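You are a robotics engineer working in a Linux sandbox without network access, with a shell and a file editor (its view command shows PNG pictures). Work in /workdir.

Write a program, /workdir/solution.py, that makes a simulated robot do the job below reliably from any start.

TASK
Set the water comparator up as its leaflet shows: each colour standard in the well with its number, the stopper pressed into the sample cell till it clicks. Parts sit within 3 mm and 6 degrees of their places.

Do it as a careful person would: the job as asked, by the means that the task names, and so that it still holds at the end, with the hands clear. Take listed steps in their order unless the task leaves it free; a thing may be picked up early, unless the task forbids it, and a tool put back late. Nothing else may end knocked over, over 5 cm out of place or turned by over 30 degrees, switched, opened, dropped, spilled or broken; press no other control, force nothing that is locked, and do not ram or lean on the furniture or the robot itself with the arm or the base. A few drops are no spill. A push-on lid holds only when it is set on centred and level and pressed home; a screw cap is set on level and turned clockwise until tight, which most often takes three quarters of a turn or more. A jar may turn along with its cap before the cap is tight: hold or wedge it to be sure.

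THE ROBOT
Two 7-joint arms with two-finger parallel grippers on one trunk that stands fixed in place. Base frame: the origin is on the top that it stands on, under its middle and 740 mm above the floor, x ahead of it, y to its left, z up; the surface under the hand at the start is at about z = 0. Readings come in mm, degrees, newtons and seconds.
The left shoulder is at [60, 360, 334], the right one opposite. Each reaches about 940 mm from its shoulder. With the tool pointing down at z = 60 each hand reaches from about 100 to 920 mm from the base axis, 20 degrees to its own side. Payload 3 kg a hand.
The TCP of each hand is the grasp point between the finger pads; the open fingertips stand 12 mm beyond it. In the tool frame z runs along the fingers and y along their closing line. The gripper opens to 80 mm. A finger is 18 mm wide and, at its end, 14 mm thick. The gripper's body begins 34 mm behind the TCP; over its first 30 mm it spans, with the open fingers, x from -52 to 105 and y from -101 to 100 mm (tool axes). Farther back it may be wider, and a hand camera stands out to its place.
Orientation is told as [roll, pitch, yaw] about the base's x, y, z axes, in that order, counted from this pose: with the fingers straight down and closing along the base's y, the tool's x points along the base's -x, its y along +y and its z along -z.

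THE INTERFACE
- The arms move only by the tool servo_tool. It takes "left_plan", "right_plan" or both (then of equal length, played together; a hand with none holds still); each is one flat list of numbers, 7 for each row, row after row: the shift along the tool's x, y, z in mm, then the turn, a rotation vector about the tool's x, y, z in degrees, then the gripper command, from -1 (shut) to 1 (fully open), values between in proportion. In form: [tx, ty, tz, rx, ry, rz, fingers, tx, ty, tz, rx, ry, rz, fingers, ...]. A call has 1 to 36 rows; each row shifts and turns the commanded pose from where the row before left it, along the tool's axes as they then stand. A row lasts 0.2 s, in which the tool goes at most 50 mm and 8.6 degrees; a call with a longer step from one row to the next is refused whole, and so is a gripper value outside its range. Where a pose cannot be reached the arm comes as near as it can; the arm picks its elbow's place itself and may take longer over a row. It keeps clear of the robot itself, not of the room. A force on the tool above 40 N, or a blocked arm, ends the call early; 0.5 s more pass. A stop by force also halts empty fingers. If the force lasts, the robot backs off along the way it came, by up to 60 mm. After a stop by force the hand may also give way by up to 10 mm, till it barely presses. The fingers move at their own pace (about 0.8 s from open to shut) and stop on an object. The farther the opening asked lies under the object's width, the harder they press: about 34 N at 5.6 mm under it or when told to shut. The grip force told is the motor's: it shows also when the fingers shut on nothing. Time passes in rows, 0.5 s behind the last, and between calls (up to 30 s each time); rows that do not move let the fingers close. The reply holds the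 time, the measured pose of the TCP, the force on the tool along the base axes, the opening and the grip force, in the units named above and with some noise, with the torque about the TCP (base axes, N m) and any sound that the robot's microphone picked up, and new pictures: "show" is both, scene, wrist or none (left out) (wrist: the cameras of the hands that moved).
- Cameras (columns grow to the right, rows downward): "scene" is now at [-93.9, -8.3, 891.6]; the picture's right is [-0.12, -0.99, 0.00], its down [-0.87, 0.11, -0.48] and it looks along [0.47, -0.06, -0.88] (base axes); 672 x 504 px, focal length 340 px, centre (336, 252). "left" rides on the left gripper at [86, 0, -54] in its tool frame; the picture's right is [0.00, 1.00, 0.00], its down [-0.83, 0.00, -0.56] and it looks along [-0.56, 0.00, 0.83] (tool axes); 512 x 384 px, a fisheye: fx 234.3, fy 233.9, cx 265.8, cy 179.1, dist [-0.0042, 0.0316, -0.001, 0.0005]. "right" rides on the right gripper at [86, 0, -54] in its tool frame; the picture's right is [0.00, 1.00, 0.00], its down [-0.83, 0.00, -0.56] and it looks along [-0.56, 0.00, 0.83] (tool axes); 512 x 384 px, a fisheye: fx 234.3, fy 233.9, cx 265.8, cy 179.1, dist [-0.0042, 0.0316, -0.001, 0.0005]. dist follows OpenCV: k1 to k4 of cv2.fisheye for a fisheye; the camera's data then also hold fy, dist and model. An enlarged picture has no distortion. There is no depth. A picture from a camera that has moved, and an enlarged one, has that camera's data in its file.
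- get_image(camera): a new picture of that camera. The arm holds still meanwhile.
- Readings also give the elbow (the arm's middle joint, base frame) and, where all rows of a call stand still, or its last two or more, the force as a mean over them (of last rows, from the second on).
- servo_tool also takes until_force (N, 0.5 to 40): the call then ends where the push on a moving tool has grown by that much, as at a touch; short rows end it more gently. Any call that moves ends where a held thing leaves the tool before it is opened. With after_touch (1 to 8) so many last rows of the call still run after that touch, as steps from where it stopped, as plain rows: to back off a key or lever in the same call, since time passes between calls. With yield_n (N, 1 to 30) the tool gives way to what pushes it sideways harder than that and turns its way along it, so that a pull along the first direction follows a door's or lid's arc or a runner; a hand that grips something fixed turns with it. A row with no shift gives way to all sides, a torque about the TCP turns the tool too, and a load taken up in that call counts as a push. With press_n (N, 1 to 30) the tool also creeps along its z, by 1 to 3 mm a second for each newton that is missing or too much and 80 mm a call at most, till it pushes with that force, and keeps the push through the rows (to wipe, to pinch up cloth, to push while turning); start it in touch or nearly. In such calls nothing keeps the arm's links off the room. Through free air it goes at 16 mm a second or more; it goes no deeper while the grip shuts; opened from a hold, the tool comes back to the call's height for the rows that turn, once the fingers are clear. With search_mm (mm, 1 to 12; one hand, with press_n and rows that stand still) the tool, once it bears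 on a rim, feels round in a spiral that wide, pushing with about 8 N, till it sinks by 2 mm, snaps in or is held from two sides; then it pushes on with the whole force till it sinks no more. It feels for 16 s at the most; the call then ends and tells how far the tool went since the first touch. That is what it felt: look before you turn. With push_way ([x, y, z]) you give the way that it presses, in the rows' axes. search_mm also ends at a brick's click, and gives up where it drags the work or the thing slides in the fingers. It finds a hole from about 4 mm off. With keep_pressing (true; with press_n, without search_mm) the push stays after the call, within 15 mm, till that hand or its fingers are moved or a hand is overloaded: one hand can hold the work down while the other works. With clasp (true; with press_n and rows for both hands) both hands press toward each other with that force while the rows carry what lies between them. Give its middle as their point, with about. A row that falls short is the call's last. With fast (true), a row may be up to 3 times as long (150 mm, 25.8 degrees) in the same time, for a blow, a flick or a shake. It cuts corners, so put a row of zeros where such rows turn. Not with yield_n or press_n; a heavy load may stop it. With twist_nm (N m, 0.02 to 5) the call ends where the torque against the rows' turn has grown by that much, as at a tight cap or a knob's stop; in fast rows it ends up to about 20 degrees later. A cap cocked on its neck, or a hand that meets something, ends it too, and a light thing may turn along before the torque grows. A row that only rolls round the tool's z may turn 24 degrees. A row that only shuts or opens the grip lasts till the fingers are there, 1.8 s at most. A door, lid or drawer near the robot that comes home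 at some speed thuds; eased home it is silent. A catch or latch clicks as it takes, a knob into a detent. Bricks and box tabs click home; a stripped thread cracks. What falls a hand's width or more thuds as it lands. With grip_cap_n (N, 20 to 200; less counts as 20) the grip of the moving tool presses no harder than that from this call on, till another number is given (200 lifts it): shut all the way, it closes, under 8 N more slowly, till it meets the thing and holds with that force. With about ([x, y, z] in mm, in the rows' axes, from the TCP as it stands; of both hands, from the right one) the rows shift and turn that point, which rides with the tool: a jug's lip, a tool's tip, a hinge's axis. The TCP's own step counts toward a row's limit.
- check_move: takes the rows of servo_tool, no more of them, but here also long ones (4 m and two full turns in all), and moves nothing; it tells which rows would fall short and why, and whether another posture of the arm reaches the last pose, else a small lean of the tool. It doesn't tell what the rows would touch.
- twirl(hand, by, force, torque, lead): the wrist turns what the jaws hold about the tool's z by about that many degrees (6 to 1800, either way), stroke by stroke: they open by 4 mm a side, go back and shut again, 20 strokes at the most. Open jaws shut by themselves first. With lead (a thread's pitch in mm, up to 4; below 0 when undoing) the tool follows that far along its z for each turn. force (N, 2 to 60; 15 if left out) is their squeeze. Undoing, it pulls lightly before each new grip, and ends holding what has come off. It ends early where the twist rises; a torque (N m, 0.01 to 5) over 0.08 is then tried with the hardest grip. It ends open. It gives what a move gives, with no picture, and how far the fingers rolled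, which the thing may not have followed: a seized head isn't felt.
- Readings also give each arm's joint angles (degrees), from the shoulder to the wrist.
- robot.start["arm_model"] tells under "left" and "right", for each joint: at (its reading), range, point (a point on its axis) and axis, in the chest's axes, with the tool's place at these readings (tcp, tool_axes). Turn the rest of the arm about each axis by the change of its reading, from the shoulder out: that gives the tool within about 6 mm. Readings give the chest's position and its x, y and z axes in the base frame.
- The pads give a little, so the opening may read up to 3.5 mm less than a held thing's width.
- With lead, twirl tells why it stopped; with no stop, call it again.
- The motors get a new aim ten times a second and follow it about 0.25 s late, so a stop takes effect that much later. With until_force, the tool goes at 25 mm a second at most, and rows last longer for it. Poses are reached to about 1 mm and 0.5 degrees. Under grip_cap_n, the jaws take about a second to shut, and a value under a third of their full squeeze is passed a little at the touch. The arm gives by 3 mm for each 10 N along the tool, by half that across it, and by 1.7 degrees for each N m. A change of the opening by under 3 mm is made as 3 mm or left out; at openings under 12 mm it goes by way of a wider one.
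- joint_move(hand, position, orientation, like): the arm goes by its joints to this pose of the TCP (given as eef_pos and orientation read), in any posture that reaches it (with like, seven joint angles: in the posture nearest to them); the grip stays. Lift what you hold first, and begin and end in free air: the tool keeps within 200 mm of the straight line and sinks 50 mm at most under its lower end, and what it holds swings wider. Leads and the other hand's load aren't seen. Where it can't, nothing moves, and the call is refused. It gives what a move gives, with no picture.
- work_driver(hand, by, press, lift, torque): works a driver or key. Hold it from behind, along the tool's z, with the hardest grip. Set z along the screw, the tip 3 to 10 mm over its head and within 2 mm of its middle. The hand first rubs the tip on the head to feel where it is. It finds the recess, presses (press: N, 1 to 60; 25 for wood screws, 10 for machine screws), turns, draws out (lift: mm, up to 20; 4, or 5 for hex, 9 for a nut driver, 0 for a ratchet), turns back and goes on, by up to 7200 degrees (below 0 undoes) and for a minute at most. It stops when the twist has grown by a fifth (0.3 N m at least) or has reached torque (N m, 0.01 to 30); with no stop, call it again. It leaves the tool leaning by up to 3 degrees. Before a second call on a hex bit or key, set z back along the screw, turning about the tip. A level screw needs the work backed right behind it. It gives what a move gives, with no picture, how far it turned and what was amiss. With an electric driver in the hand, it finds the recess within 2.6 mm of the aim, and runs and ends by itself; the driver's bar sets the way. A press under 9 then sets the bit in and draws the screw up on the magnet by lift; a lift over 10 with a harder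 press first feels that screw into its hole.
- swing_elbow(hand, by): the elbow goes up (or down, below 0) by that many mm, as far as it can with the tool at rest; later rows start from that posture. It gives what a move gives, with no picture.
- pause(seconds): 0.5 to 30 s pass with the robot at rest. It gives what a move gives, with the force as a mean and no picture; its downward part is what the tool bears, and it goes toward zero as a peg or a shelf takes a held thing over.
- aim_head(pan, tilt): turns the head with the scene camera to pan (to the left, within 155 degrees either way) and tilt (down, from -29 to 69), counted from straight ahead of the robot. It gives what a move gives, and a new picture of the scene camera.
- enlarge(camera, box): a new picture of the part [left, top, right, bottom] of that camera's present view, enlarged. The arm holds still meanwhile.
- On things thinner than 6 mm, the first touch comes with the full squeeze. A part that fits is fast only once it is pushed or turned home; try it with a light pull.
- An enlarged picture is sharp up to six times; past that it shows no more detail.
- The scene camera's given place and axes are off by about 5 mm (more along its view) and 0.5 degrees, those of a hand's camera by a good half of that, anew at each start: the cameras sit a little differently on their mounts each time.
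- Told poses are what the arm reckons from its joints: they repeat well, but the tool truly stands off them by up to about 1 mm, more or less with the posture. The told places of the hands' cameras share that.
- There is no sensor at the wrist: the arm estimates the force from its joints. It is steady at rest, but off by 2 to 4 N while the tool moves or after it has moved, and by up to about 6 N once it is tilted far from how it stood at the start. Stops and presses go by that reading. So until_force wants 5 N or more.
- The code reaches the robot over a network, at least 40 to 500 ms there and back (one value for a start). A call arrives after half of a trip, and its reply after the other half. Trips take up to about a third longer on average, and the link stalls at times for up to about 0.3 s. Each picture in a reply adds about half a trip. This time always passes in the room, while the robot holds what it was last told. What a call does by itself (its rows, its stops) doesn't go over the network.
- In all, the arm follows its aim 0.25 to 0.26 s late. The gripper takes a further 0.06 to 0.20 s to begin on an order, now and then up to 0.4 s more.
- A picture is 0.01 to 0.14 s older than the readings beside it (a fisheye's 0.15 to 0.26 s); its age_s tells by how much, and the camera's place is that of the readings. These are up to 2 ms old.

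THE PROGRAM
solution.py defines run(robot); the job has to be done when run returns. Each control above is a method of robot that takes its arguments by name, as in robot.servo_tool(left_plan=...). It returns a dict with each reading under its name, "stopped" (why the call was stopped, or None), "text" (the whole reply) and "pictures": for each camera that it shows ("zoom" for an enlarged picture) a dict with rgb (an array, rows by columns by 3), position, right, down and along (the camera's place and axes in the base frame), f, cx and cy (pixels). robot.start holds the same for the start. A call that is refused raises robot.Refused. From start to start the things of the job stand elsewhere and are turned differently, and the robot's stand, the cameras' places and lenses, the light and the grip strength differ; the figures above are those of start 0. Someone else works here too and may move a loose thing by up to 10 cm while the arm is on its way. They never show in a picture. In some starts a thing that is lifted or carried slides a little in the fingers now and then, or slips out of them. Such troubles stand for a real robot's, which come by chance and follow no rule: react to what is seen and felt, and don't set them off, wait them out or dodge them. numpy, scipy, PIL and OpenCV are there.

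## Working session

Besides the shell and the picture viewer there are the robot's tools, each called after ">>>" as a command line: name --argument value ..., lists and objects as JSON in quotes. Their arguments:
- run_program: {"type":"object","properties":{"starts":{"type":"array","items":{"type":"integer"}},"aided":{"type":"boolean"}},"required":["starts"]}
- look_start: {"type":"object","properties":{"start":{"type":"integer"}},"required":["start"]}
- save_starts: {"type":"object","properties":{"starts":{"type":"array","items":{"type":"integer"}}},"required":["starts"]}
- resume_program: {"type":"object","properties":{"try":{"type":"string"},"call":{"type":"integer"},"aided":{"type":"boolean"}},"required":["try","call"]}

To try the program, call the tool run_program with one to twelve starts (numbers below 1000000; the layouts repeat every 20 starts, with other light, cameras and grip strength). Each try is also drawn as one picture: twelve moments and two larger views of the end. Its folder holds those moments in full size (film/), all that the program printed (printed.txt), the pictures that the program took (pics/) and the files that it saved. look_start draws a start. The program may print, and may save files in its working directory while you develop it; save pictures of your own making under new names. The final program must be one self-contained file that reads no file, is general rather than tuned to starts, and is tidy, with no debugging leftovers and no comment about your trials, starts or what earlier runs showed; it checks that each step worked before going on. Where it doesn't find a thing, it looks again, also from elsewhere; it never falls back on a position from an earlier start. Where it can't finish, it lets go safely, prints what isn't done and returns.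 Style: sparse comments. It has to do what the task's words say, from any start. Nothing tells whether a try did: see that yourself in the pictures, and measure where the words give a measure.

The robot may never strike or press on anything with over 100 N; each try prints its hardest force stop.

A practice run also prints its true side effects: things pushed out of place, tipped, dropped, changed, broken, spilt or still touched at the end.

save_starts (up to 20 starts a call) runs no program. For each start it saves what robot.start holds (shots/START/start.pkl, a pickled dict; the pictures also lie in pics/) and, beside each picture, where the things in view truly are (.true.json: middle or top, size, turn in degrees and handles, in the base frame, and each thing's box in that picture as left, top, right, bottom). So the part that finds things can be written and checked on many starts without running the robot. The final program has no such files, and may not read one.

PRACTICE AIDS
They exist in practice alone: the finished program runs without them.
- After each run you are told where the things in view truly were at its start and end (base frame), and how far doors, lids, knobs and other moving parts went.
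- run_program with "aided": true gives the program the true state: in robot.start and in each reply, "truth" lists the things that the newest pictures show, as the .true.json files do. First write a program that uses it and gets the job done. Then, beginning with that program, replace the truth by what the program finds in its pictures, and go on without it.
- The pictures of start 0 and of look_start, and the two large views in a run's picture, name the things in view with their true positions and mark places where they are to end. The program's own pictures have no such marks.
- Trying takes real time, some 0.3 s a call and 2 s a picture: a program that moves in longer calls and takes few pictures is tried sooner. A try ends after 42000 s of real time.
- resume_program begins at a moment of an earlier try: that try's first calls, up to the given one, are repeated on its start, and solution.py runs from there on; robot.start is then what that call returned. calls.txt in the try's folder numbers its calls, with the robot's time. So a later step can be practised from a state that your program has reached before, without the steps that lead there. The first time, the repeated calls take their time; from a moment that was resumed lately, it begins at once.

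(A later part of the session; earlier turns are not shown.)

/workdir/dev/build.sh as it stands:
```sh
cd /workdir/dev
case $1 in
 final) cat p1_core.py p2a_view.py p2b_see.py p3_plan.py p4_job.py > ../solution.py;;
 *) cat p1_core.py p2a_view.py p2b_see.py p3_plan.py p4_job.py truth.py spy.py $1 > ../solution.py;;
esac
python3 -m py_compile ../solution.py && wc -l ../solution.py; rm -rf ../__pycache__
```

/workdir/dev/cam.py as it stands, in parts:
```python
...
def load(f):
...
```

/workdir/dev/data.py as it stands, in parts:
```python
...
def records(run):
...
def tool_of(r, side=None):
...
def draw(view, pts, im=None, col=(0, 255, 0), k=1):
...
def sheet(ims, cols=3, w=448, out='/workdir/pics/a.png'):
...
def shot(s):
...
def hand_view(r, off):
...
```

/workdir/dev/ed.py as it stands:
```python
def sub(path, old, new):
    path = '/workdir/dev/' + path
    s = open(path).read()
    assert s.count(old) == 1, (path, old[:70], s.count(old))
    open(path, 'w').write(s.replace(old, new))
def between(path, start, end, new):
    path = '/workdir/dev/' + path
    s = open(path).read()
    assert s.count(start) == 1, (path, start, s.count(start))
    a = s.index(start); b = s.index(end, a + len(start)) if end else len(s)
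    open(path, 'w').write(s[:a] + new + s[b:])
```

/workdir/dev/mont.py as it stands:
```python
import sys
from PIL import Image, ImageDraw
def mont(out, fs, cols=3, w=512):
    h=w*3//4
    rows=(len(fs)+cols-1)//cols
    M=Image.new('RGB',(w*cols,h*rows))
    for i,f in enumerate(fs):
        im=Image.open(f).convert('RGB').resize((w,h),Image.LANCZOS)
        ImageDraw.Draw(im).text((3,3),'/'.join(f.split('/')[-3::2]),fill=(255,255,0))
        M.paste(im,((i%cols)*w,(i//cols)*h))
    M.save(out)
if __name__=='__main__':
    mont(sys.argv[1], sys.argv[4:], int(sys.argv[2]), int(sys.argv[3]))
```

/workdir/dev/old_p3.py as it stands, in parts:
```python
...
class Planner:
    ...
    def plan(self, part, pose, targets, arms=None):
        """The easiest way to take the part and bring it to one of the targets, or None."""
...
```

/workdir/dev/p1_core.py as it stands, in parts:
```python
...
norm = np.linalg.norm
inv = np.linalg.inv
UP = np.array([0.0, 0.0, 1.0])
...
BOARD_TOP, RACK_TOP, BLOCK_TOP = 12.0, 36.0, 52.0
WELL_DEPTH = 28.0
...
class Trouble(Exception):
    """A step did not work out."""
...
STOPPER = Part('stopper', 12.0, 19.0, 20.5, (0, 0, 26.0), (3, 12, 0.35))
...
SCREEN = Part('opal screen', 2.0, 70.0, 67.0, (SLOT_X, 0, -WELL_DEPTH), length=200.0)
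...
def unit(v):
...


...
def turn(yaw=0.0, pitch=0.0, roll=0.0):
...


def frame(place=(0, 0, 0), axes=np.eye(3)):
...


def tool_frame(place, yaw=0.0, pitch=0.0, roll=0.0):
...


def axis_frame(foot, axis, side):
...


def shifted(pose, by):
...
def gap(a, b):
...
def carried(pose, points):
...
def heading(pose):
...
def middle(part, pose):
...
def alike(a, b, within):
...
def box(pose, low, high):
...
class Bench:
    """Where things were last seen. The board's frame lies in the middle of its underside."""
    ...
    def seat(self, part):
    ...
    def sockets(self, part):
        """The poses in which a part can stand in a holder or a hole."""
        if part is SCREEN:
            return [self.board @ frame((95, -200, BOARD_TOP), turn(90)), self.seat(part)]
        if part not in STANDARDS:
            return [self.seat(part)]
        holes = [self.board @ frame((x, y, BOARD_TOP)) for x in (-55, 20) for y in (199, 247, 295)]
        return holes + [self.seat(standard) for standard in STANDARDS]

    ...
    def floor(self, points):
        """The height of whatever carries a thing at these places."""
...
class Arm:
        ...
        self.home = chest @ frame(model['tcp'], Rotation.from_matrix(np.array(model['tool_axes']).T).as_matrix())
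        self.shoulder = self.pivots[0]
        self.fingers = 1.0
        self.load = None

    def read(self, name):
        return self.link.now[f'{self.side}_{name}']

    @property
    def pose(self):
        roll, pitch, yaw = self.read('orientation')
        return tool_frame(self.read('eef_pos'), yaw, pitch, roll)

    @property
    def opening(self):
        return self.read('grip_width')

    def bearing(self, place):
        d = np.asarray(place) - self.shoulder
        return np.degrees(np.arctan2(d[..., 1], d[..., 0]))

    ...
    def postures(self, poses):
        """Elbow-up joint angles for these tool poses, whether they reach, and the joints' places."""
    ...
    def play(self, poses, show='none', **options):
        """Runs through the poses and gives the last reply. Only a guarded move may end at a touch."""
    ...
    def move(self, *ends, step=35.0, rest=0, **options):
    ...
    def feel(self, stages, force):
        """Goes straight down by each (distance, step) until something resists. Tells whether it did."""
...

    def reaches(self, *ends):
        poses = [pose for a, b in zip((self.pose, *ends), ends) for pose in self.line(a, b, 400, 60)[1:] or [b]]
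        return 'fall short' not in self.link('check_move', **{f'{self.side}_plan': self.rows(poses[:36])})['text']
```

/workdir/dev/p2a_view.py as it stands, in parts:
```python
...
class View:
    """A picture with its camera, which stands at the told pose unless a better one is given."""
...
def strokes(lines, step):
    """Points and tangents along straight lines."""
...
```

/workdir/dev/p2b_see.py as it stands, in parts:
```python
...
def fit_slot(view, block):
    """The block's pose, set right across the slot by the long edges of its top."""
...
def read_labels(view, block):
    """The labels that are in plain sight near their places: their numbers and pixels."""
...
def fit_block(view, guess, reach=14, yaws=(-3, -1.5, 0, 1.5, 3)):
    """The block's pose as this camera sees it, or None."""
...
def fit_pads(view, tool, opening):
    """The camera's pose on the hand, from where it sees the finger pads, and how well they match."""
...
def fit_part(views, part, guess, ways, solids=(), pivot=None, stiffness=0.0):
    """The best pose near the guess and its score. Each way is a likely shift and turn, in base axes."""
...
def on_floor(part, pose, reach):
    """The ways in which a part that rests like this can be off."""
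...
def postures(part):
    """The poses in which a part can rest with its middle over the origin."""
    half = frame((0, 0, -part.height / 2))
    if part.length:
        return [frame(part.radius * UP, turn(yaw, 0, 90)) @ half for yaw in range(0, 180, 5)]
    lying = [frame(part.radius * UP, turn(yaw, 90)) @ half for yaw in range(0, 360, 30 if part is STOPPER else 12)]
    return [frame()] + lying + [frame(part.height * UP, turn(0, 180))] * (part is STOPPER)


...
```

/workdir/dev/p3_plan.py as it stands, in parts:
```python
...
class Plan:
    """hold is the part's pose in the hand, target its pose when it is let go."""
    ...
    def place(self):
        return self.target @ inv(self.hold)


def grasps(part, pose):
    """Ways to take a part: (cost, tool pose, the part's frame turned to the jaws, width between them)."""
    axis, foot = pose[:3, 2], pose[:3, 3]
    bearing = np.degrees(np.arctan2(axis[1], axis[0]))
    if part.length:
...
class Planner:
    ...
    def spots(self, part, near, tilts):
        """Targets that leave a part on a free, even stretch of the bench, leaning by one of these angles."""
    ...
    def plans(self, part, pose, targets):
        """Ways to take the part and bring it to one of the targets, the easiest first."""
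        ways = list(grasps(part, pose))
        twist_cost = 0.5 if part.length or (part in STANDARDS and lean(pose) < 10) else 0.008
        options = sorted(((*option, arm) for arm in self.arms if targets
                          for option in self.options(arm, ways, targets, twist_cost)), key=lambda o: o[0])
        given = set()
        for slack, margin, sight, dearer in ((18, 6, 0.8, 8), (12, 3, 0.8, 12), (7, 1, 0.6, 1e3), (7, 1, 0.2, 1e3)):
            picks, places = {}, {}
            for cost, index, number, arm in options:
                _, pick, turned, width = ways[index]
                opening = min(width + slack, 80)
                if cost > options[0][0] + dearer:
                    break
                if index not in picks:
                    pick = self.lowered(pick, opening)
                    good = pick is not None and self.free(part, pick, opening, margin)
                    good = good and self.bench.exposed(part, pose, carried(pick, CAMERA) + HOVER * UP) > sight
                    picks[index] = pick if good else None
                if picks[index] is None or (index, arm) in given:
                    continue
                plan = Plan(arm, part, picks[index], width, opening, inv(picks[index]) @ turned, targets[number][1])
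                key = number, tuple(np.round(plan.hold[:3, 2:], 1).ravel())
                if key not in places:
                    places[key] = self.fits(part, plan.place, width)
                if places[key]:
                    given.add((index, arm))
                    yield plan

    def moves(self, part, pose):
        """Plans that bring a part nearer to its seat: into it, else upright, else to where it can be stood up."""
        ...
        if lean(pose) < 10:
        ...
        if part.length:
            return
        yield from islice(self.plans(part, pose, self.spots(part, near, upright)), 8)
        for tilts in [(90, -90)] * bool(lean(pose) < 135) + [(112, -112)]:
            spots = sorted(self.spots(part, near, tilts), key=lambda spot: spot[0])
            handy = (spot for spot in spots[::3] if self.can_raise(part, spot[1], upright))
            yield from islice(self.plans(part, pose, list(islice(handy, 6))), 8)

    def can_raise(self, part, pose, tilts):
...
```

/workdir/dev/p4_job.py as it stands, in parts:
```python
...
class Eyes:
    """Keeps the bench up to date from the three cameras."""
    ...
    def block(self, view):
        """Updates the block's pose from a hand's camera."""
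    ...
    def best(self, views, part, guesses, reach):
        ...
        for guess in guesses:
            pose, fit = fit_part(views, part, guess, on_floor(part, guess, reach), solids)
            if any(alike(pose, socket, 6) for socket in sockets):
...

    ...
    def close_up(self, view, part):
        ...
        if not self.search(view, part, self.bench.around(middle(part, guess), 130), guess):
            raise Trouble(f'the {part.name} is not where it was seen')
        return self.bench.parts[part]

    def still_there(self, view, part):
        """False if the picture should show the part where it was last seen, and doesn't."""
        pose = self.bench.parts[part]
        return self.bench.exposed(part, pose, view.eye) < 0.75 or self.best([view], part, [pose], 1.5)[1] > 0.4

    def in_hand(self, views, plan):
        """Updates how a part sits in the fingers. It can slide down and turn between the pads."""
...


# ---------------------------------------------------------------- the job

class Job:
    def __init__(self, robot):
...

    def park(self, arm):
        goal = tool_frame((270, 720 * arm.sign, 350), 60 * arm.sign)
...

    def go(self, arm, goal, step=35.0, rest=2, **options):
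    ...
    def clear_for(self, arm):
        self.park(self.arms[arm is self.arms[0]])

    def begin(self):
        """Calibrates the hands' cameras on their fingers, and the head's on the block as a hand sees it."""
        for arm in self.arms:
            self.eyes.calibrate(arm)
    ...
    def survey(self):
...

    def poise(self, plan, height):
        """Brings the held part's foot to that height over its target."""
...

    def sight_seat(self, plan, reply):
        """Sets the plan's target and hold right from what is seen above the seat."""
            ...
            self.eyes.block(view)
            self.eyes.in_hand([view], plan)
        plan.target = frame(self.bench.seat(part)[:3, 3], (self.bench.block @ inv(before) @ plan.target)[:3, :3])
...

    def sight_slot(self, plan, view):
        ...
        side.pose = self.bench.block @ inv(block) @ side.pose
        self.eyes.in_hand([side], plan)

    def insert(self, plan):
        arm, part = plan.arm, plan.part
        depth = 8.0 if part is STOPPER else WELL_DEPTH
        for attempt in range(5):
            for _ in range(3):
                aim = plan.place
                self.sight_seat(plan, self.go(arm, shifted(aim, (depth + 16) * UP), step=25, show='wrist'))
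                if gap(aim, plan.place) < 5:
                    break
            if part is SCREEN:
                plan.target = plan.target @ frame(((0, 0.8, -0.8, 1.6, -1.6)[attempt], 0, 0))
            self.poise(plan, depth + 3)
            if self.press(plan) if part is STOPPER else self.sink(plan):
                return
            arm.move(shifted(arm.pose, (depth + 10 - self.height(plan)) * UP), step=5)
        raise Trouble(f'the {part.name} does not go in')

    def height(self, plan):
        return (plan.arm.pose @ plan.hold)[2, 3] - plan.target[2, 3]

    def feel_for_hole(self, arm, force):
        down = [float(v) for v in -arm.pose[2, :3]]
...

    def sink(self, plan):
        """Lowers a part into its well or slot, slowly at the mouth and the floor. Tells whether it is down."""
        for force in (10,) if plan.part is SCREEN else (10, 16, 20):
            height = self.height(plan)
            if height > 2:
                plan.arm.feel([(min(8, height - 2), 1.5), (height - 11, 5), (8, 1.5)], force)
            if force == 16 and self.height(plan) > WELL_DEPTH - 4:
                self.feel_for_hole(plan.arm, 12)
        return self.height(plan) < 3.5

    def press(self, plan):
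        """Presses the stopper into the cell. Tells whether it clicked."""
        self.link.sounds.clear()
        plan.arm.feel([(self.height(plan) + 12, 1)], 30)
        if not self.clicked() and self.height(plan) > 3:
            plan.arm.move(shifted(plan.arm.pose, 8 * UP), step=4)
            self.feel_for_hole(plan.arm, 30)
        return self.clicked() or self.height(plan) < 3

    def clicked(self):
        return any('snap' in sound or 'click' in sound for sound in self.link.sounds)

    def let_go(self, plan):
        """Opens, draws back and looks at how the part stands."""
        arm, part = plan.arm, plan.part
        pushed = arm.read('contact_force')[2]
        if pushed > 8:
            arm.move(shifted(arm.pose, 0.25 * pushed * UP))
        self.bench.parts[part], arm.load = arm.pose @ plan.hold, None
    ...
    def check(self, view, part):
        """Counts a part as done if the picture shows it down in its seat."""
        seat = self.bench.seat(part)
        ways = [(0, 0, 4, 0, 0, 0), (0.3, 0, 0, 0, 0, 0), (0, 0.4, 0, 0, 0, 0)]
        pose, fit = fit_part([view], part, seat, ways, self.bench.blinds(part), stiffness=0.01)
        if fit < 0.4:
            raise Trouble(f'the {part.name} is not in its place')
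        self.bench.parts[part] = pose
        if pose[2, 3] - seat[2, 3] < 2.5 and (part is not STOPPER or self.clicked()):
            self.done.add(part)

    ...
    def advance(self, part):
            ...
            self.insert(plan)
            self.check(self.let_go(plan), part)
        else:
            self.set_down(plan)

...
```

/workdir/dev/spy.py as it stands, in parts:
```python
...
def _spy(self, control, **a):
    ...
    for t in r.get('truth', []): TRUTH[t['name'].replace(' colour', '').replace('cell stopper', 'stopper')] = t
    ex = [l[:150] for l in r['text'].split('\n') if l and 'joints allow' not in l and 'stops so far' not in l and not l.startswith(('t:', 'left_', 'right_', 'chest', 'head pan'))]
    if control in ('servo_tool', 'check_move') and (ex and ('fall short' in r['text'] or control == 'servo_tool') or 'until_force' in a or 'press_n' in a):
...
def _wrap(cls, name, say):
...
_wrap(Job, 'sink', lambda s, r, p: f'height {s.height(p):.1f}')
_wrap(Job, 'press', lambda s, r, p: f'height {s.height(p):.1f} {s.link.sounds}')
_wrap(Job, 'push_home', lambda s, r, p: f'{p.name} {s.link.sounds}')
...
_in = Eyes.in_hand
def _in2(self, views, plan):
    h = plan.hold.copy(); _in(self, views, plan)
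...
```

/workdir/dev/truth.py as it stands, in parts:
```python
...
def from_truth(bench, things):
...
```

```bash
cd /workdir && grep -o "stopped in row[^;]*;" runs/013_start1/log.txt | sed 's/row [0-9]*//' | sort | uniq -c; grep -B2 -A6 "heard" runs/013_start1/log.txt | cut -c1-260 | head -24; grep -h "press height" runs/01[23]*/log.txt; awk '/=== opal/{f=1} f' runs/013_start0/log.txt | cut -c1-130 | sed -n 8,20p
```

```text
      3 stopped in  (left hand): the force on the tool changed by as much as was asked;
      1 stopped in  (right hand): it sank and bears again, or is held from two sides;
      7 stopped in  (right hand): the force on the tool changed by as much as was asked;
      1 stopped in  (right hand): the force on the tool passed its limit at 46 N (the readings are from after the stop);
  [15] in_hand moved [-0.4 -0.  -0. ] 0.6deg err [ 1.  -0.3  0. ] ax 1
  [15] best sample cell n1 [304.3  -0.7  55. ] lean 0 fit 1.15 err [ 0.3 -0.7 -0. ] ax 0 
      #39 servo_tool 92.9 left [304.9, -0.9, 98.0] F [0.4, -1.1, 5.3] w 23.7 ['heard: snap', "stopped in row 22 (left hand): the force on the tool changed by as much as was asked; the commanded pose now lies on the row's line, as far along as t"]
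  [15] press height -0.3 ['heard: snap'] 
  [16] check stopper [ 0.  -0.   0.2] done True 
  [16] choose === orange standard right [0. 0.] > [0. 0.] slack 18.0 to [304.4 115.5  61. ] lean 0 #45 
  [17] best orange standard n1 [367.7 246.5  49. ] lean 0 fit 1.12 err [ 0.7 -0.5 -0. ] ax 0 
      #48 servo_tool 119.6 right [367.8, 246.9, 79.8] F [-0.3, 0.1, 0.6] w 34.4 
  [18] best orange standard n1 [367.1 246.9  49. ] lean 0 fit 1.07 err [ 0.1 -0.1 -0. ] ax 0 
  [19] block [304.4   0.1  50.2] -0.22 
  [16] press height -2.4 ['heard: snap'] 
  [15] press height -0.6 ['heard: snap'] 
  [15] press height -0.3 ['heard: snap'] 
  [15] press height -5.0 ['heard: snap'] 
  [15] press height -2.7 ['heard: snap'] 
  [16] press height -0.3 ['heard: snap'] 
  [54] in_hand moved [-0.2 -0.   4.5] 2.3deg err [-0.8 -3.7 -8.7] ax 2
      #161 servo_tool 408.6 left [342.0, 1.3, 119.3] F [2.1, 0.6, 1.7] w 3.5 ["stopped in row 9 (left hand): the force on the tool
  [54] sink height 21.3 
  [57] in_hand moved [ 1.1 -0.   5.8] 1.5deg err [ -0.4  -4.  -14.3] ax 2
  [63] in_hand moved [ 0.2  0.  -9.3] 4.0deg err [-0.3 -1.3 -4.7] ax 6
      #174 servo_tool 428.0 left [342.4, -0.5, 118.6] F [2.8, -0.5, 0.9] w 3.5 ["stopped in row 8 (left hand): the force on the to
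  [63] sink height 24.0 
  [66] in_hand moved [-0.1  0.1 -3.5] 0.3deg err [-0.1 -0.7 -0.8] ax 1
      #181 servo_tool 440.9 left [345.1, -2.2, 103.7] F [2.6, 0.5, -1.0] w 3.5 ["stopped in row 11 (left hand): the force on the t
  [66] sink height 12.7 
  [69] in_hand moved [-10.2  -0.    1.4] 8.0deg err [-0.3 -1.7 -3.8] ax 11
      #189 servo_tool 456.2 left [344.4, -0.3, 90.3] F [5.0, -3.7, 1.4] w 3.5 
  [69] sink height -2.9 
```

```bash
cd /workdir && python3 - <<'EOF'
exec(open('dev/data.py').read())
S,T=shot(0)
print({k:(v if k!='range' else v) for k,v in S['arm_model']['left'].items()})
R=records('013_start10')
for i in (8,20):
    print(i,R[i]['tag'],{k:v for k,v in R[i]['now'].items() if 'joint' in k or 'elbow' in k or 'eef' in k})
EOF
python3 - <<'EOF'
import cv2,glob
fs=sorted(glob.glob('/workdir/runs/013_start10/film/*'))
print(fs)
EOF
```

```text
{'at': [-7.71, -18.77, 23.47, 144.52, 9.12, 53.11, 9.03], 'range': [[-164.0, 164.0], [-99.0, 99.0], [-164.0, 164.0], [6.0, 174.0], [-164.0, 164.0], [-33.0, 179.0], [-209.0, 119.0]], 'point': [[60.0, 360.0, 0.0], [60.0, 360.0, 0.0], [-40.8, 346.4, 299.2], [34.6, 323.4, 323.6], [384.2, 254.1, 158.5], [384.2, 254.1, 158.5], [471.2, 240.3, 51.5]], 'axis': [[0.0, 0.0, -1.0], [-0.1341, 0.991, 0.0], [0.3189, 0.0432, -0.9468], [0.2507, 0.9595, 0.1282], [-0.7902, 0.1263, 0.5997], [0.1589, 0.9873, 0.0013], [-0.001, -0.0012, 1.0]], 'slides': [False, False, False, False, False, False, False], 'tcp': [471.3, 240.4, -48.5], 'tool_axes': [[-1.0, 0.002, -0.001], [0.002, 1.0, 0.0012], [0.001, 0.0012, -1.0]]}
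8 play {'left_eef_pos': [269.7, 720.1, 349.8], 'left_joint angles': [-39.7, -25.0, -18.5, 140.3, -8.4, 63.8, 7.0], 'left_elbow': [-4.9, 340.0, 654.1], 'right_eef_pos': [301.2, 105.5, 162.7], 'right_joint angles': [22.1, 14.3, 40.0, 132.1, -14.9, 37.8, 73.3], 'right_elbow': [169.1, -258.2, 625.0]}
20 play {'left_eef_pos': [270.5, 720.2, 349.4], 'left_joint angles': [-45.6, -24.1, -12.9, 140.3, -5.9, 63.4, 5.0], 'left_elbow': [7.9, 332.9, 655.1], 'right_eef_pos': [304.8, 216.0, 137.2], 'right_joint angles': [-79.9, -33.5, 144.5, 109.3, 26.6, 45.4, 50.0], 'right_elbow': [67.2, -125.1, 559.9]}
['/workdir/runs/013_start10/film/00_0s.png', '/workdir/runs/013_start10/film/01_29s.png', '/workdir/runs/013_start10/film/02_53s.png', '/workdir/runs/013_start10/film/03_79s.png', '/workdir/runs/013_start10/film/04_98s.png', '/workdir/runs/013_start10/film/05_131s.png', '/workdir/runs/013_start10/film/06_157s.png', '/workdir/runs/013_start10/film/07_202s.png', '/workdir/runs/013_start10/film/08_240s.png', '/workdir/runs/013_start10/film/09_324s.png', '/workdir/runs/013_start10/film/10_381s.png', '/workdir/runs/013_start10/film/11_445s.png']
```

```bash
cd /workdir && python3 dev/mont.py pics/a.png 2 620 runs/013_start10/film/06_157s.png runs/013_start10/film/07_202s.png runs/013_start10/film/08_240s.png runs/013_start10/film/09_324s.png; grep -B7 -A4 "46 N" runs/013_start1/log.txt | cut -c1-200; grep "===" runs/013_start10/log.txt | cut -c1-110
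```

```text
  [36] check blue standard [-0.  -0.2  1. ] done True 
  [36] choose === purple standard right [-15.  12.] > [-15.  12.] slack 18.0 to [ 303.5 -115.5   61.1] lean 0 #120 
  [37] best purple standard n1 [292.2 246.6  49. ] lean 0 fit 0.87 err [ 0.2 -0.4 -0. ] ax 0 
      #123 servo_tool 308.9 right [292.4, 246.7, 80.8] F [0.8, -0.9, -1.1] w 34.2 
  [38] best purple standard n1 [292.1 246.8  49. ] lean 0 fit 1.00 err [ 0.1 -0.2 -0. ] ax 0 
  [39] block [304.6   0.1  52.6] -0.42 
  [39] in_hand moved [-0.3  0.2  1.5] 0.0deg err [-0.3 -0.4 -1. ] ax 0
      #131 servo_tool 329.7 right [305.2, -115.8, 92.4] F [-1.6, 0.0, -0.1] w 15.5 ['stopped in row 16 (right hand): the force on the tool passed its limit at 46 N (the readings are from after the sto
  [39] sink height -1.6 
  [40] check purple standard [0.1 0.1 0.8] done True 
  [40] choose === opal screen left [-90.   0.] > [-90.   0.] slack 18.0 to [345.1  -0.1  59.6] lean 0 #137 
  [41] best opal screen n1 [ 441.3 -202.6   47. ] lean 0 fit 0.98 err [-0.7 -2.6 -0. ] ax 0 
  [8] choose === sample cell left [-15.  12.] > [-15.  12.] slack 18.0 to [304.7 100.2  54.3] lean 0 #20 
  [12] choose === stopper left [-105.   12.] > [-15.  12.] slack 18.0 to [304.   99.8  87.1] lean 0 #32 
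  [16] choose === orange standard right [0. 0.] > [-0.  0.] slack 18.0 to [304.3 215.8  60.4] lean 0 #50 
  [20] choose === yellow standard right [-45.  35.] > [-45.  35.] slack 18.0 to [304.4 178.9  59.9] lean 0 #69
  [25] choose === green standard right [45.  0.] > [45.  0.] slack 18.0 to [303.5 142.3  59.5] lean 0 #86 
  [33] choose === teal standard right [0. 0.] > [0. 0.] slack 18.0 to [304.9  58.3  60.1] lean 0 #125 
  [37] choose === blue standard right [ 15. -12.] > [ 15. -12.] slack 18.0 to [304.5  20.9  60.5] lean 0 #140 
  [41] choose === purple standard right [30.  0.] > [30.  0.] slack 18.0 to [304.7 -16.   60.4] lean 0 #152 
  [45] choose === opal screen right [90.  0.] > [90.  0.] slack 18.0 to [344.8 100.2  58.4] lean 0 #164 
```

View /workdir/pics/a.png

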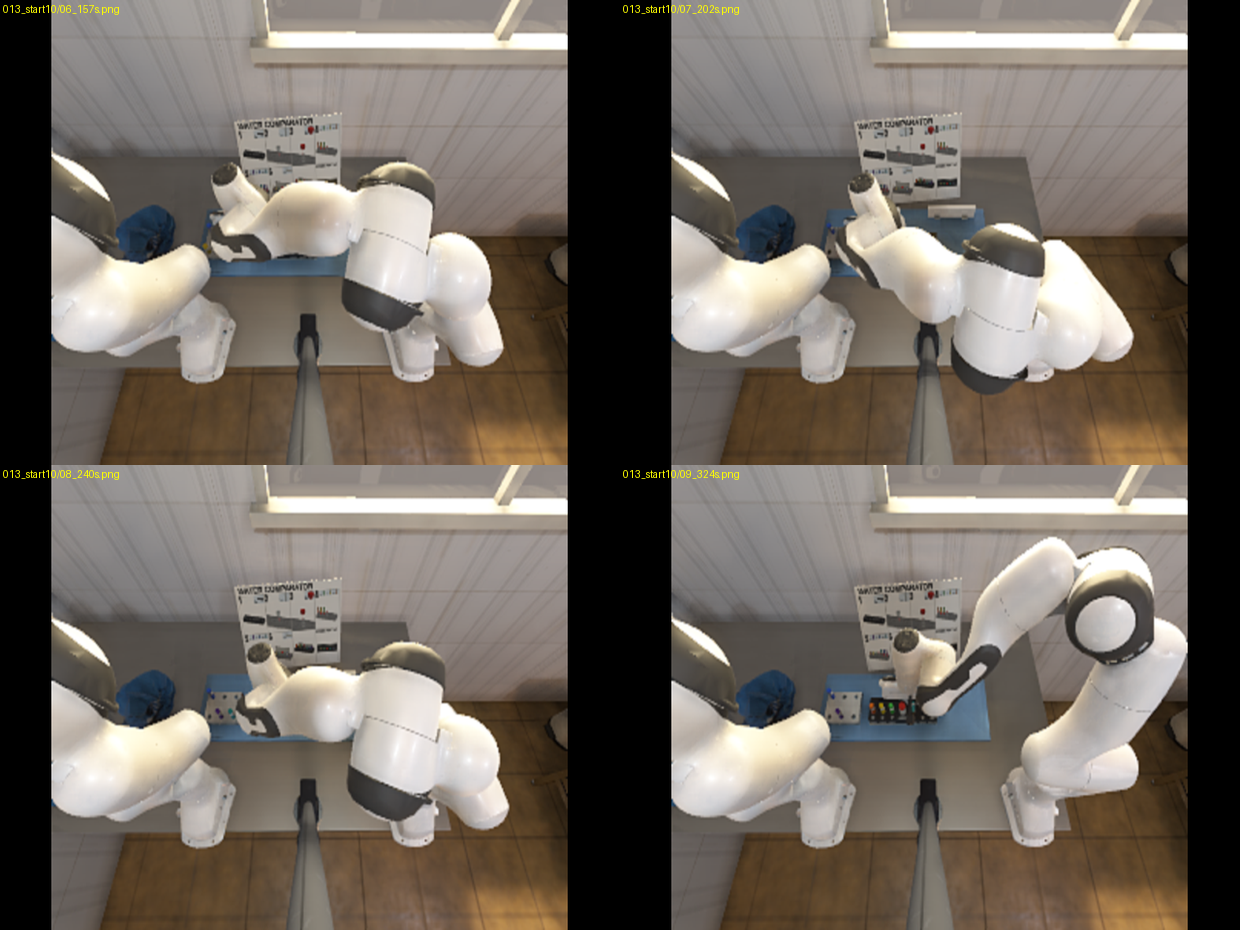

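```bash
cd /workdir && python3 - <<'EOF'
exec(open('dev/data.py').read())
for run in ('012_start3','013_start0','013_start1','013_start6','013_start10','013_start13','013_start16'):
    R=pickle.load(open(f'runs/{run}/records.pkl','rb'))
    print(run, ' '.join(f"{r['cam'][0]}({r['now'][r['cam']+'_joint angles'][1]:.0f},{r['now'][r['cam']+'_joint angles'][2]:.0f})" for r in R[8:60:3] if r['cam'] in ('left','right')))
R=pickle.load(open(f'runs/013_start13/records.pkl','rb'))
for i in (9,11): print(R[i]['now']['left_joint angles'],R[i]['now']['left_elbow'],R[i]['now']['left_eef_pos'])
EOF
```

```text
012_start3 l(7,41) l(11,28) l(56,38) l(20,40) r(17,53) r(45,37) r(33,42) r(3,62) r(-9,64) r(53,40) r(44,48) r(-12,63) l(16,41) l(15,41)
013_start0 l(-6,52) l(9,52) l(61,43) r(44,36) r(22,45) r(17,45) r(42,35) r(34,40) r(-3,51) r(-5,55) r(45,35) r(45,31) l(47,42)
013_start1 l(-5,54) l(9,52) l(61,32) r(42,31) r(19,38) r(18,48) r(40,28) r(30,30) r(-3,34) r(-4,35) r(42,26) l(42,31)
013_start6 l(11,42) l(38,69) l(87,68) l(13,40) r(6,79) r(42,48) l(-2,27) l(10,36) l(27,34) l(6,24) l(-10,34) l(39,37) l(21,49) l(19,51) l(17,53) l(18,51) l(21,52)
013_start10 r(14,40) l(-3,37) l(54,32) r(-60,150) r(-34,144) r(-35,129) r(-52,143) r(-29,129) r(56,43) r(70,37) r(9,62) r(64,88) r(72,78)
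013_start13 l(-5,49) l(41,34) l(41,34) l(40,33) l(40,33) l(40,32) l(40,32) l(40,31) l(40,31) l(40,30) r(20,35) r(51,35) r(35,30) r(9,36) r(-2,34) r(57,28) r(39,30)
013_start16 l(-8,73) l(10,106) l(62,44) r(46,30) r(23,36) r(30,62) r(47,37) r(46,44) r(12,61) r(-4,45) r(54,36) r(-1,39)
[22.3, 35.2, 50.1, 135.1, -54.1, 33.1, -58.5] [244.9, 216.0, 562.0] [155.1, -114.8, 58.1]
[39.0, 41.1, 34.5, 109.7, -35.2, 40.1, 4.5] [231.9, 161.1, 526.9] [247.6, -229.1, 70.1]
```

```bash
cd /workdir
cat >> dev/data.py <<'EOF'
exec(open('/workdir/dev/p4_job.py').read())
def mounts(R):
    M = {}
    for r in R[:4]:
        m, fit = fit_pads(View(r['pic']), tool_of(r), 80)
        if fit > M.get(r['cam'], (0, -1))[1]: M[r['cam']] = m, fit
    return {k: v[0] for k, v in M.items()}
def bench_of(r):
    b = Bench(); from_truth(b, r['truth'].values()); return b
EOF
cat > dev/t17.py <<'EOF'
exec(open('/workdir/dev/data.py').read())
ims=[]
for run in ('012_start3','013_start0','013_start1','013_start6','013_start10','013_start13','013_start16'):
    R=records(run); M=mounts(R)
    idx=[i for i,r in enumerate(R) if r['cam'] in M and 2<r['now'][r['cam']+'_grip_width']<5]
    for i in idx[:2]:
        r=R[i]; v=hand_view(r,M[r['cam']]); b=bench_of(r)
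        s=fit_slot(v,b.block); n,px=read_labels(v,b.block); f=fit_block(v,b.block,5,(0,))
        d=lambda p: None if p is None else ((p@frame((40.5,0,0)))[:3,3]-(b.block@frame((40.5,0,0)))[:3,3], round(heading(p)-heading(b.block),2))
        print(run,i,r['cam'],'slot',d(s),'labels',n,d(f))
        if i==idx[0] and run in('013_start0','013_start13','013_start10','013_start16'):
            pts=carried(b.block,strokes([[(x,-135,0),(x,135,0)] for x in (-32,38,43,51.3)],12)[0])
            ims.append(draw(v,pts,k=2))
sheet(ims,2,640)
EOF
python3 dev/t17.py
```

```text
012_start3 44 left slot (array([ 0.76, -0.11,  0.  ]), np.float64(-0.15)) labels [2, 6] None
013_start0 49 left slot (array([-2.03, -0.54,  0.  ]), np.float64(-0.8)) labels [2] None
013_start0 52 left slot (array([ 0.01, -0.24,  0.  ]), np.float64(-0.34)) labels [2, 6] None
013_start1 43 left slot (array([-0.73, -0.23,  0.  ]), np.float64(-0.33)) labels [2] None
013_start6 44 left slot (array([-0.58, -0.24,  0.  ]), np.float64(-0.35)) labels [2] None
013_start6 47 left slot (array([-0.55,  0.02,  0.  ]), np.float64(0.03)) labels [2] None
013_start10 48 right slot (array([0.9, 0. , 0. ]), np.float64(0.01)) labels [] None
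013_start13 68 left slot (array([-0.79, -0.13,  0.  ]), np.float64(-0.19)) labels [3, 4] None
013_start13 71 left slot (array([-0.04, -0.57,  0.  ]), np.float64(-0.81)) labels [2, 3, 4, 5] (array([-0.44, -1.45, -1.21]), np.float64(-0.15))
013_start16 43 right slot (array([0.24, 0.06, 0.  ]), np.float64(0.08)) labels [4] None
```

View /workdir/pics/a.png

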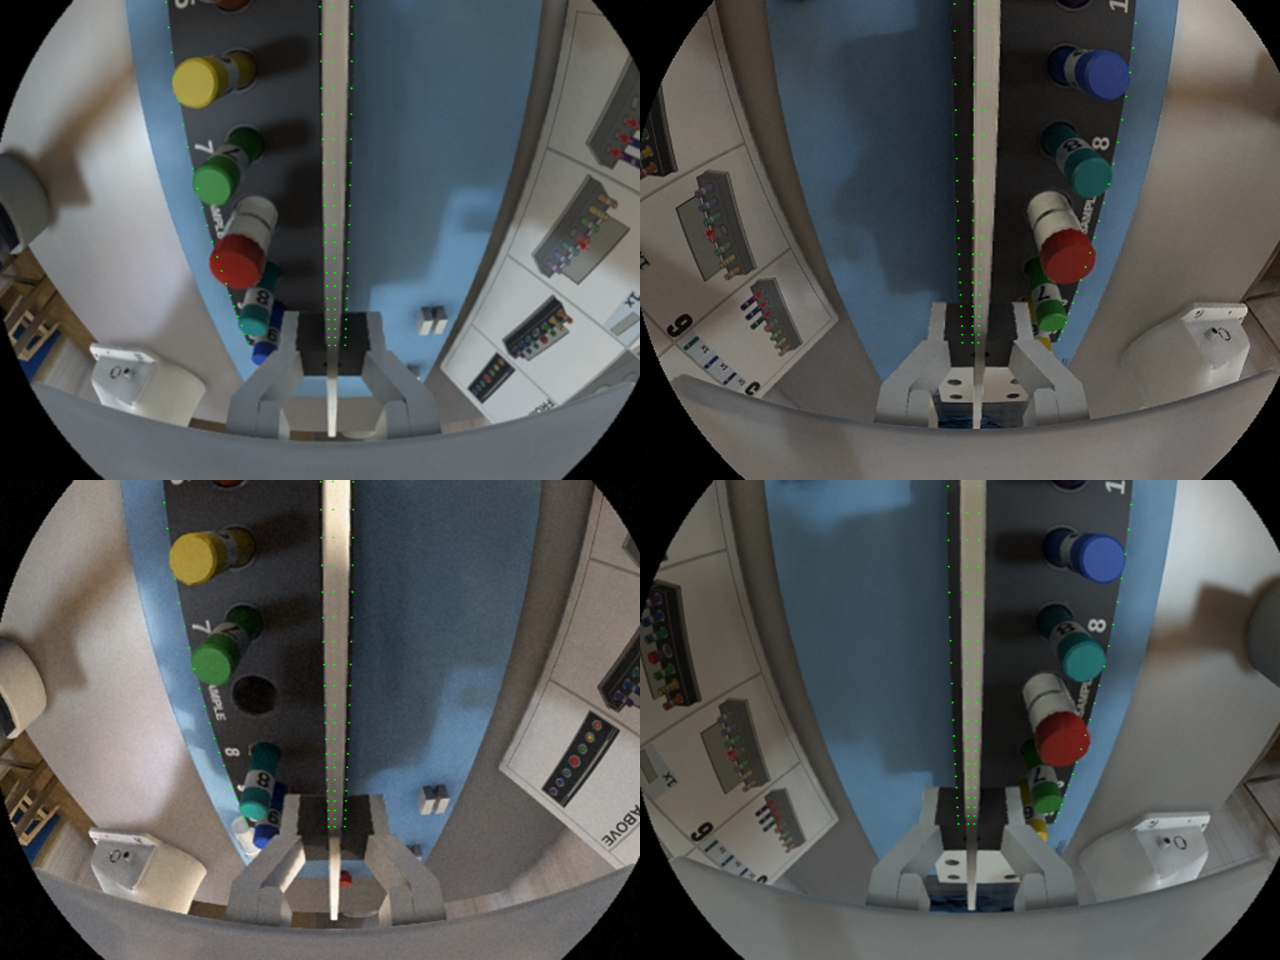

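```bash
cd /workdir && python3 - <<'EOF'
exec(open('dev/ed.py').read())
# --- posture
between('p4_job.py', "    def park(self, arm):", "    def go(", '''    def swing(self, arm, bearing):
        """Takes the empty hand high round its shoulder. Going by the joints keeps the elbow on top."""
        bearings = np.linspace(arm.bearing(arm.pose[:3, 3]), bearing, 3)
        ring = [tool_frame(arm.shoulder * (1, 1, 0) + turn(b) @ (420, 0, 350), b) for b in bearings]
        arm.fingers = min(arm.fingers, 1.0)
        if gap(arm.pose, ring[0]) > 20:
            arm.move(shifted(arm.pose, max(0, 230 - arm.pose[2, 3]) * UP), step=25)
            arm.fingers = 1.0
            arm.move(ring[0], step=45)
            arm.lift_elbow()
        for pose, joints in zip(ring[1:], arm.postures(ring[1:])[0]):
            self.link('joint_move', hand=arm.side, position=pose[:3, 3].tolist(),
                      orientation=[0.0, 0.0, float(heading(pose))], like=joints.tolist())

    def park(self, arm):
        if arm.load is not None:
            arm.feel([(arm.pose[2, 3], 4)], 6)
            self.let_go(arm.load)
        if not arm.parked:
            self.swing(arm, 60 * arm.sign)

'''.replace("        arm.fingers = min(arm.fingers, 1.0)\n", ""))
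sub('p4_job.py', '''        self.park(self.arms[arm is self.arms[0]])
''', '''        self.park(self.arms[arm is self.arms[0]])
        if arm.parked:
            self.swing(arm, -50 * arm.sign)
        arm.lift_elbow()
''')
sub('p1_core.py', '''    def bearing(self, place):''', '''    @property
    def parked(self):
        return self.bearing(self.pose[:3, 3]) * self.sign > 55 and self.pose[2, 3] > 330

    def bearing(self, place):''')
sub('p1_core.py', '''    def reaches(self, *ends):''', '''    def lift_elbow(self):
        if abs(self.read('joint angles')[2]) > 25:
            self.link('swing_elbow', hand=self.side, by=150)

    def reaches(self, *ends):''')
# --- screen
sub('p1_core.py', '''            return [self.board @ frame((95, -200, BOARD_TOP), turn(90)), self.seat(part)]
''', '''            caught = [self.seat(part) @ frame((-2 * end, 0, WELL_DEPTH / 2), turn(0, 8 * end)) for end in (1, -1)]
            return [self.board @ frame((95, -200, BOARD_TOP), turn(90)), self.seat(part), *caught]
''')
sub('p2b_see.py', '''        return [frame(part.radius * UP, turn(yaw, 0, 90)) @ half for yaw in range(0, 180, 5)]
''', '''        flat = frame(part.radius * UP, turn(0, 0, 90)) @ half
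        return [frame(axes=turn(yaw)) @ pose for yaw in range(0, 180, 5) for pose in (flat, frame())]
''')
sub('p4_job.py', "on_floor(part, guess, reach), solids)", "on_floor(part, guess, reach), solids, stiffness=0.003)")
sub('p4_job.py', '''            raise Trouble(f'the {part.name} is not where it was seen')
        return self.bench.parts[part]
''', '''            raise Trouble(f'the {part.name} is not where it was seen')
        pose = self.bench.parts[part]
        if part.length and alike(pose, guess, 15):
            # Seen edge on, the screen doesn't show where its ends are.
            self.bench.parts[part] = pose @ frame((carried(inv(pose), guess[:3, 3])[0], 0, 0))
        return self.bench.parts[part]
''')
between('p4_job.py', "    def in_hand(self, views, plan):", "\n\n# ---------------------------------------------------------------- the job", '''    def in_hand(self, view, plan):
        """Updates how a part sits in the fingers. It can slide down and turn between the pads."""
        tool, hidden = plan.arm.pose, []
        held = tool @ plan.hold
        ways = np.zeros((5, 6))
        ways[0, :3], ways[1, :3], ways[2, 3:], ways[3, :3], ways[4, 3:] = UP, tool[:3, 0], tool[:3, 1], tool[:3, 1], UP
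        spread = np.array([2.0, 0.5, 1.2, 0.3])
        if plan.part.length:
            spread = np.array([1.0, 3.0, 1.2, 0.8, 0.3])
            hidden = [box(held @ frame((-55 * plan.far_end, 0, 0)), (-100, -20, -20), (100, 20, 100))]
        for doubt in (np.ones(5), np.array([2.5, 3, 8, 1, 1])):
            scaled = (ways * doubt[:, None])[:len(spread)] * spread[:, None]
            pose, fit = fit_part([view], plan.part, held, scaled, hidden, tool[:3, 3], 0.012)
            if fit > 0.6:
                break
        if fit > 0.4:
            hold = inv(tool) @ pose
            flat = (1, 0 if plan.part.length else 1, 1)
            plan.hold = axis_frame(hold[:3, 3] * flat, unit(hold[:3, 2] * flat), plan.hold[:3, 1])
''')
sub('p3_plan.py', '''        return self.target @ inv(self.hold)
''', '''        return self.target @ inv(self.hold)

    @property
    def far_end(self):
        """The end of a long part's x that the arm doesn't hide at the target: 1 or -1."""
        return np.sign(self.target[1, 0]) * -self.arm.sign
''')
sub('p4_job.py', "self.eyes.in_hand([view], plan)", "self.eyes.in_hand(view, plan)")
sub('p4_job.py', "self.eyes.in_hand([side], plan)", "self.eyes.in_hand(side, plan)")
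sub('spy.py', "def _in2(self, views, plan):", "def _in2(self, views, plan):")
between('p4_job.py', "    def poise(self, plan, height):", "    def sight_seat(", '''    def poise(self, arm, goal):
        for _ in range(3):
            arm.move(goal, step=8, rest=1)
            if norm((arm.pose - goal)[:2, 3]) < 0.35:
                break

''')
between('p4_job.py', "    def insert(self, plan):", "    def height(self, plan):", '''    def insert(self, plan):
        arm, part = plan.arm, plan.part
        depth = 8.0 if part is STOPPER else WELL_DEPTH
        aside = self.bench.block[:3, 0] * (-10 if part is SCREEN else 0)
        for attempt in range(5):
            for _ in range(3):
                aim = plan.place
                self.sight_seat(plan, self.go(arm, shifted(aim, aside + (depth + 16) * UP), step=25, show='wrist'))
                if gap(aim, plan.place) < 6:
                    break
            if part is SCREEN:
                down = self.slide_in(plan, (1, 2, 1, 3, 0)[attempt])
            else:
                self.poise(arm, shifted(plan.place, (depth + 4) * UP))
                down = self.press(plan) if part is STOPPER else self.sink(plan)
            if down:
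                return
            arm.move(shifted(arm.pose, (depth + (25 if part is SCREEN else 10) - self.height(plan)) * UP), step=5)
        raise Trouble(f'the {part.name} does not go in')

''')
between('p4_job.py', "    def sink(self, plan):", "    def press(", '''    def sink(self, plan):
        """Lowers a part into its well, slowly at the mouth and the floor. Tells whether it is down."""
        for force in (10, 16, 20):
            height = self.height(plan)
            if height > 2:
                plan.arm.feel([(min(9, height - 2), 1.5), (height - 13, 4), (8, 1)], force)
            if force == 16 and self.height(plan) > WELL_DEPTH - 4:
                self.feel_for_hole(plan.arm, 12)
        return self.height(plan) < 3.5

    def slide_in(self, plan, past):
        """The slot is barely longer than the screen: one corner dips in and finds the slot's end, then the other sinks."""
        end = plan.far_end
        corner = frame((end * SCREEN.length / 2, 0, 0))

        def tool(along, depth, tilt):
            dip = frame((end * along, 0, WELL_DEPTH - depth), turn(0, end * tilt))
            return plan.target @ corner @ dip @ inv(corner) @ inv(plan.hold)
        self.poise(plan.arm, tool(-4, -4, 4))
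        marks = [(-4, -4, 4), (-4, 6, 4), (past, 6, 4), (past, 6, 0), (past / 2, 12, 0)]
        path = [tool(*mark) for a, b, rows in zip(marks, marks[1:], (7, 4, 7, 3))
                for mark in np.linspace(a, b, rows + 1)[1:]]
        if plan.arm.play(path, until_force=14)['stopped']:
            return False
        plan.arm.feel([(self.height(plan) - 4, 3), (8, 1)], 12)
        return self.height(plan) < 6

''')
sub('p4_job.py', '''            self.check(self.let_go(plan), part)
''', '''            self.check(self.let_go(plan), part)
''')
sub('p4_job.py', '''        seat = self.bench.seat(part)
        ways = [(0, 0, 4''', '''        seat = self.bench.seat(part)
        if part is SCREEN:
            self.done.add(part)
            return self.survey()
        ways = [(0, 0, 4''')
sub('p4_job.py', "pose[2, 3] - seat[2, 3] < 2.5 and", "pose[2, 3] - seat[2, 3] < 3 and")
# --- planner
sub('p3_plan.py', '''                if picks[index] is None or (index, arm) in given:
                    continue
''', '''                way = index, arm, *(targets[number][1][:2, 3] // 60), (heading(targets[number][1]) + 45) // 90
                if picks[index] is None or way in given:
                    continue
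''')
sub('p3_plan.py', "given.add((index, arm))", "given.add(way)")
sub('p3_plan.py', "self.spots(part, near, upright)), 8)", "self.spots(part, near, upright)), 20)")
sub('p3_plan.py', "handy = (spot for spot in spots[::3] if self.can_raise(part, spot[1], upright))",
 "handy = (spot for spot in spots[::3]\n                     if norm(middle(part, spot[1]) - near) > 40 and self.can_raise(part, spot[1], upright))")
sub('spy.py', "_wrap(Job, 'press'", "_wrap(Job, 'slide_in', lambda s, r, p, a: f'{r} height {s.height(p):.1f}')\n_wrap(Job, 'clear_for', lambda s, r, a: abs(a.read('joint angles')[2]) > 20 and f'j {a.read(\"joint angles\")}')\n_wrap(Job, 'press'")
sub('spy.py', "[l[:150] for l", "[l[:110] for l")
EOF
sh dev/build.sh
cat > dev/t18.py <<'EOF'
exec(open('/workdir/dev/data.py').read())
class A: pass
for run in ('012_start3','013_start0','013_start1','013_start6','013_start10','013_start13','013_start16'):
    R=records(run)
    idx=[i for i,r in enumerate(R) if r['cam'] in ('left','right') and 2<r['now'][r['cam']+'_grip_width']<5]
    i=idx[0]; r=R[i]; b=bench_of(R[i+2]); side=View(R[i+2]['pic'])
    blk=fit_block(side,b.block,110,range(-30,31,3)); side.pose=b.block@inv(blk)@side.pose
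    a=A(); a.pose=tool_of(r); a.sign=1 if r['cam']=='left' else -1
    T=b.parts[SCREEN]; out=[]
    for d in (-4,0,4):
        g=frame((a.pose[0,3],T[1,3]+d,a.pose[2,3]-67),turn(heading(a.pose)))
        p=Plan(a,SCREEN,None,4,22,inv(a.pose)@g,g)
        Eyes(None,b).in_hand(side,p); h=a.pose@p.hold
        out.append(np.array([*(h[:3,3]-T[:3,3]),np.degrees(np.arcsin(h[2,0]))]).round(1))
    print(run,r['cam'],*out)
EOF
python3 dev/t18.py
```

```text
1654 ../solution.py
012_start3 left [ 0.1 -0.2 -0.6 -0.4] [ 0.1 -0.2 -0.5 -0.3] [ 0.1 -0.2 -0.5 -0.2]
013_start0 left [-1.4 -0.4 -0.2  0.5] [-1.4 -0.4 -0.2  0.6] [-1.4 -0.4 -0.2  0.7]
013_start1 left [ 0.4  0.  -0.1 -0.5] [ 0.4  0.  -0.1 -0.4] [ 0.4  0.  -0.  -0.2]
013_start6 left [-1.1  0.4  0.8  0.2] [-1.1  0.4  0.8  0.4] [-1.1  0.4  0.9  0.5]
013_start10 right [-0.  -0.5 -0.7  0.4] [-0.  -0.5 -0.6  0.2] [-0.  -0.4 -0.7  0. ]
013_start13 left [ 0.5 -0.2 -0.5 -0.1] [ 0.5 -0.2 -0.4 -0. ] [ 0.5 -0.2 -0.4  0.1]
013_start16 right [-0.4 -0.4 -0.3 -0.2] [-0.4 -0.4 -0.3 -0.3] [-0.4 -0.3 -0.4 -0.4]
```

```bash
cd /workdir && python3 - <<'EOF'
exec(open('dev/ed.py').read())
sub('p4_job.py', '''            self.done.add(part)
            return self.survey()
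''', '''            # The hand's camera sees it edge on, so the next survey is its check.
            return self.done.add(part)
''')
EOF
sh dev/build.sh; cat > dev/sum.sh <<'EOF'
# usage: sh dev/sum.sh 014  -> one-line digests of a batch's logs
for d in /workdir/runs/$1_*; do
 echo "$(basename $d): picks $(grep -c '===' $d/log.txt) sinks $(grep -c 'sink height' $d/log.txt) slide $(grep 'slide_in' $d/log.txt | awk '{printf "%s/%s ", $3, $5}') press $(grep 'press height' $d/log.txt | awk '{printf "%s ", $4}') short $(grep -c 'fall short' $d/log.txt) search $(grep -c 'sank\|spiral\|felt' $d/log.txt) limit $(grep -c 'passed its limit' $d/log.txt) push $(grep -c push_home $d/log.txt) j3 $(grep -c 'clear_for' $d/log.txt) | $(grep -v '^ ' $d/log.txt | sort | uniq -c | tr -s ' ' | tr '\n' ';' | cut -c1-260)"
done
EOF
```

```text
1654 ../solution.py
```

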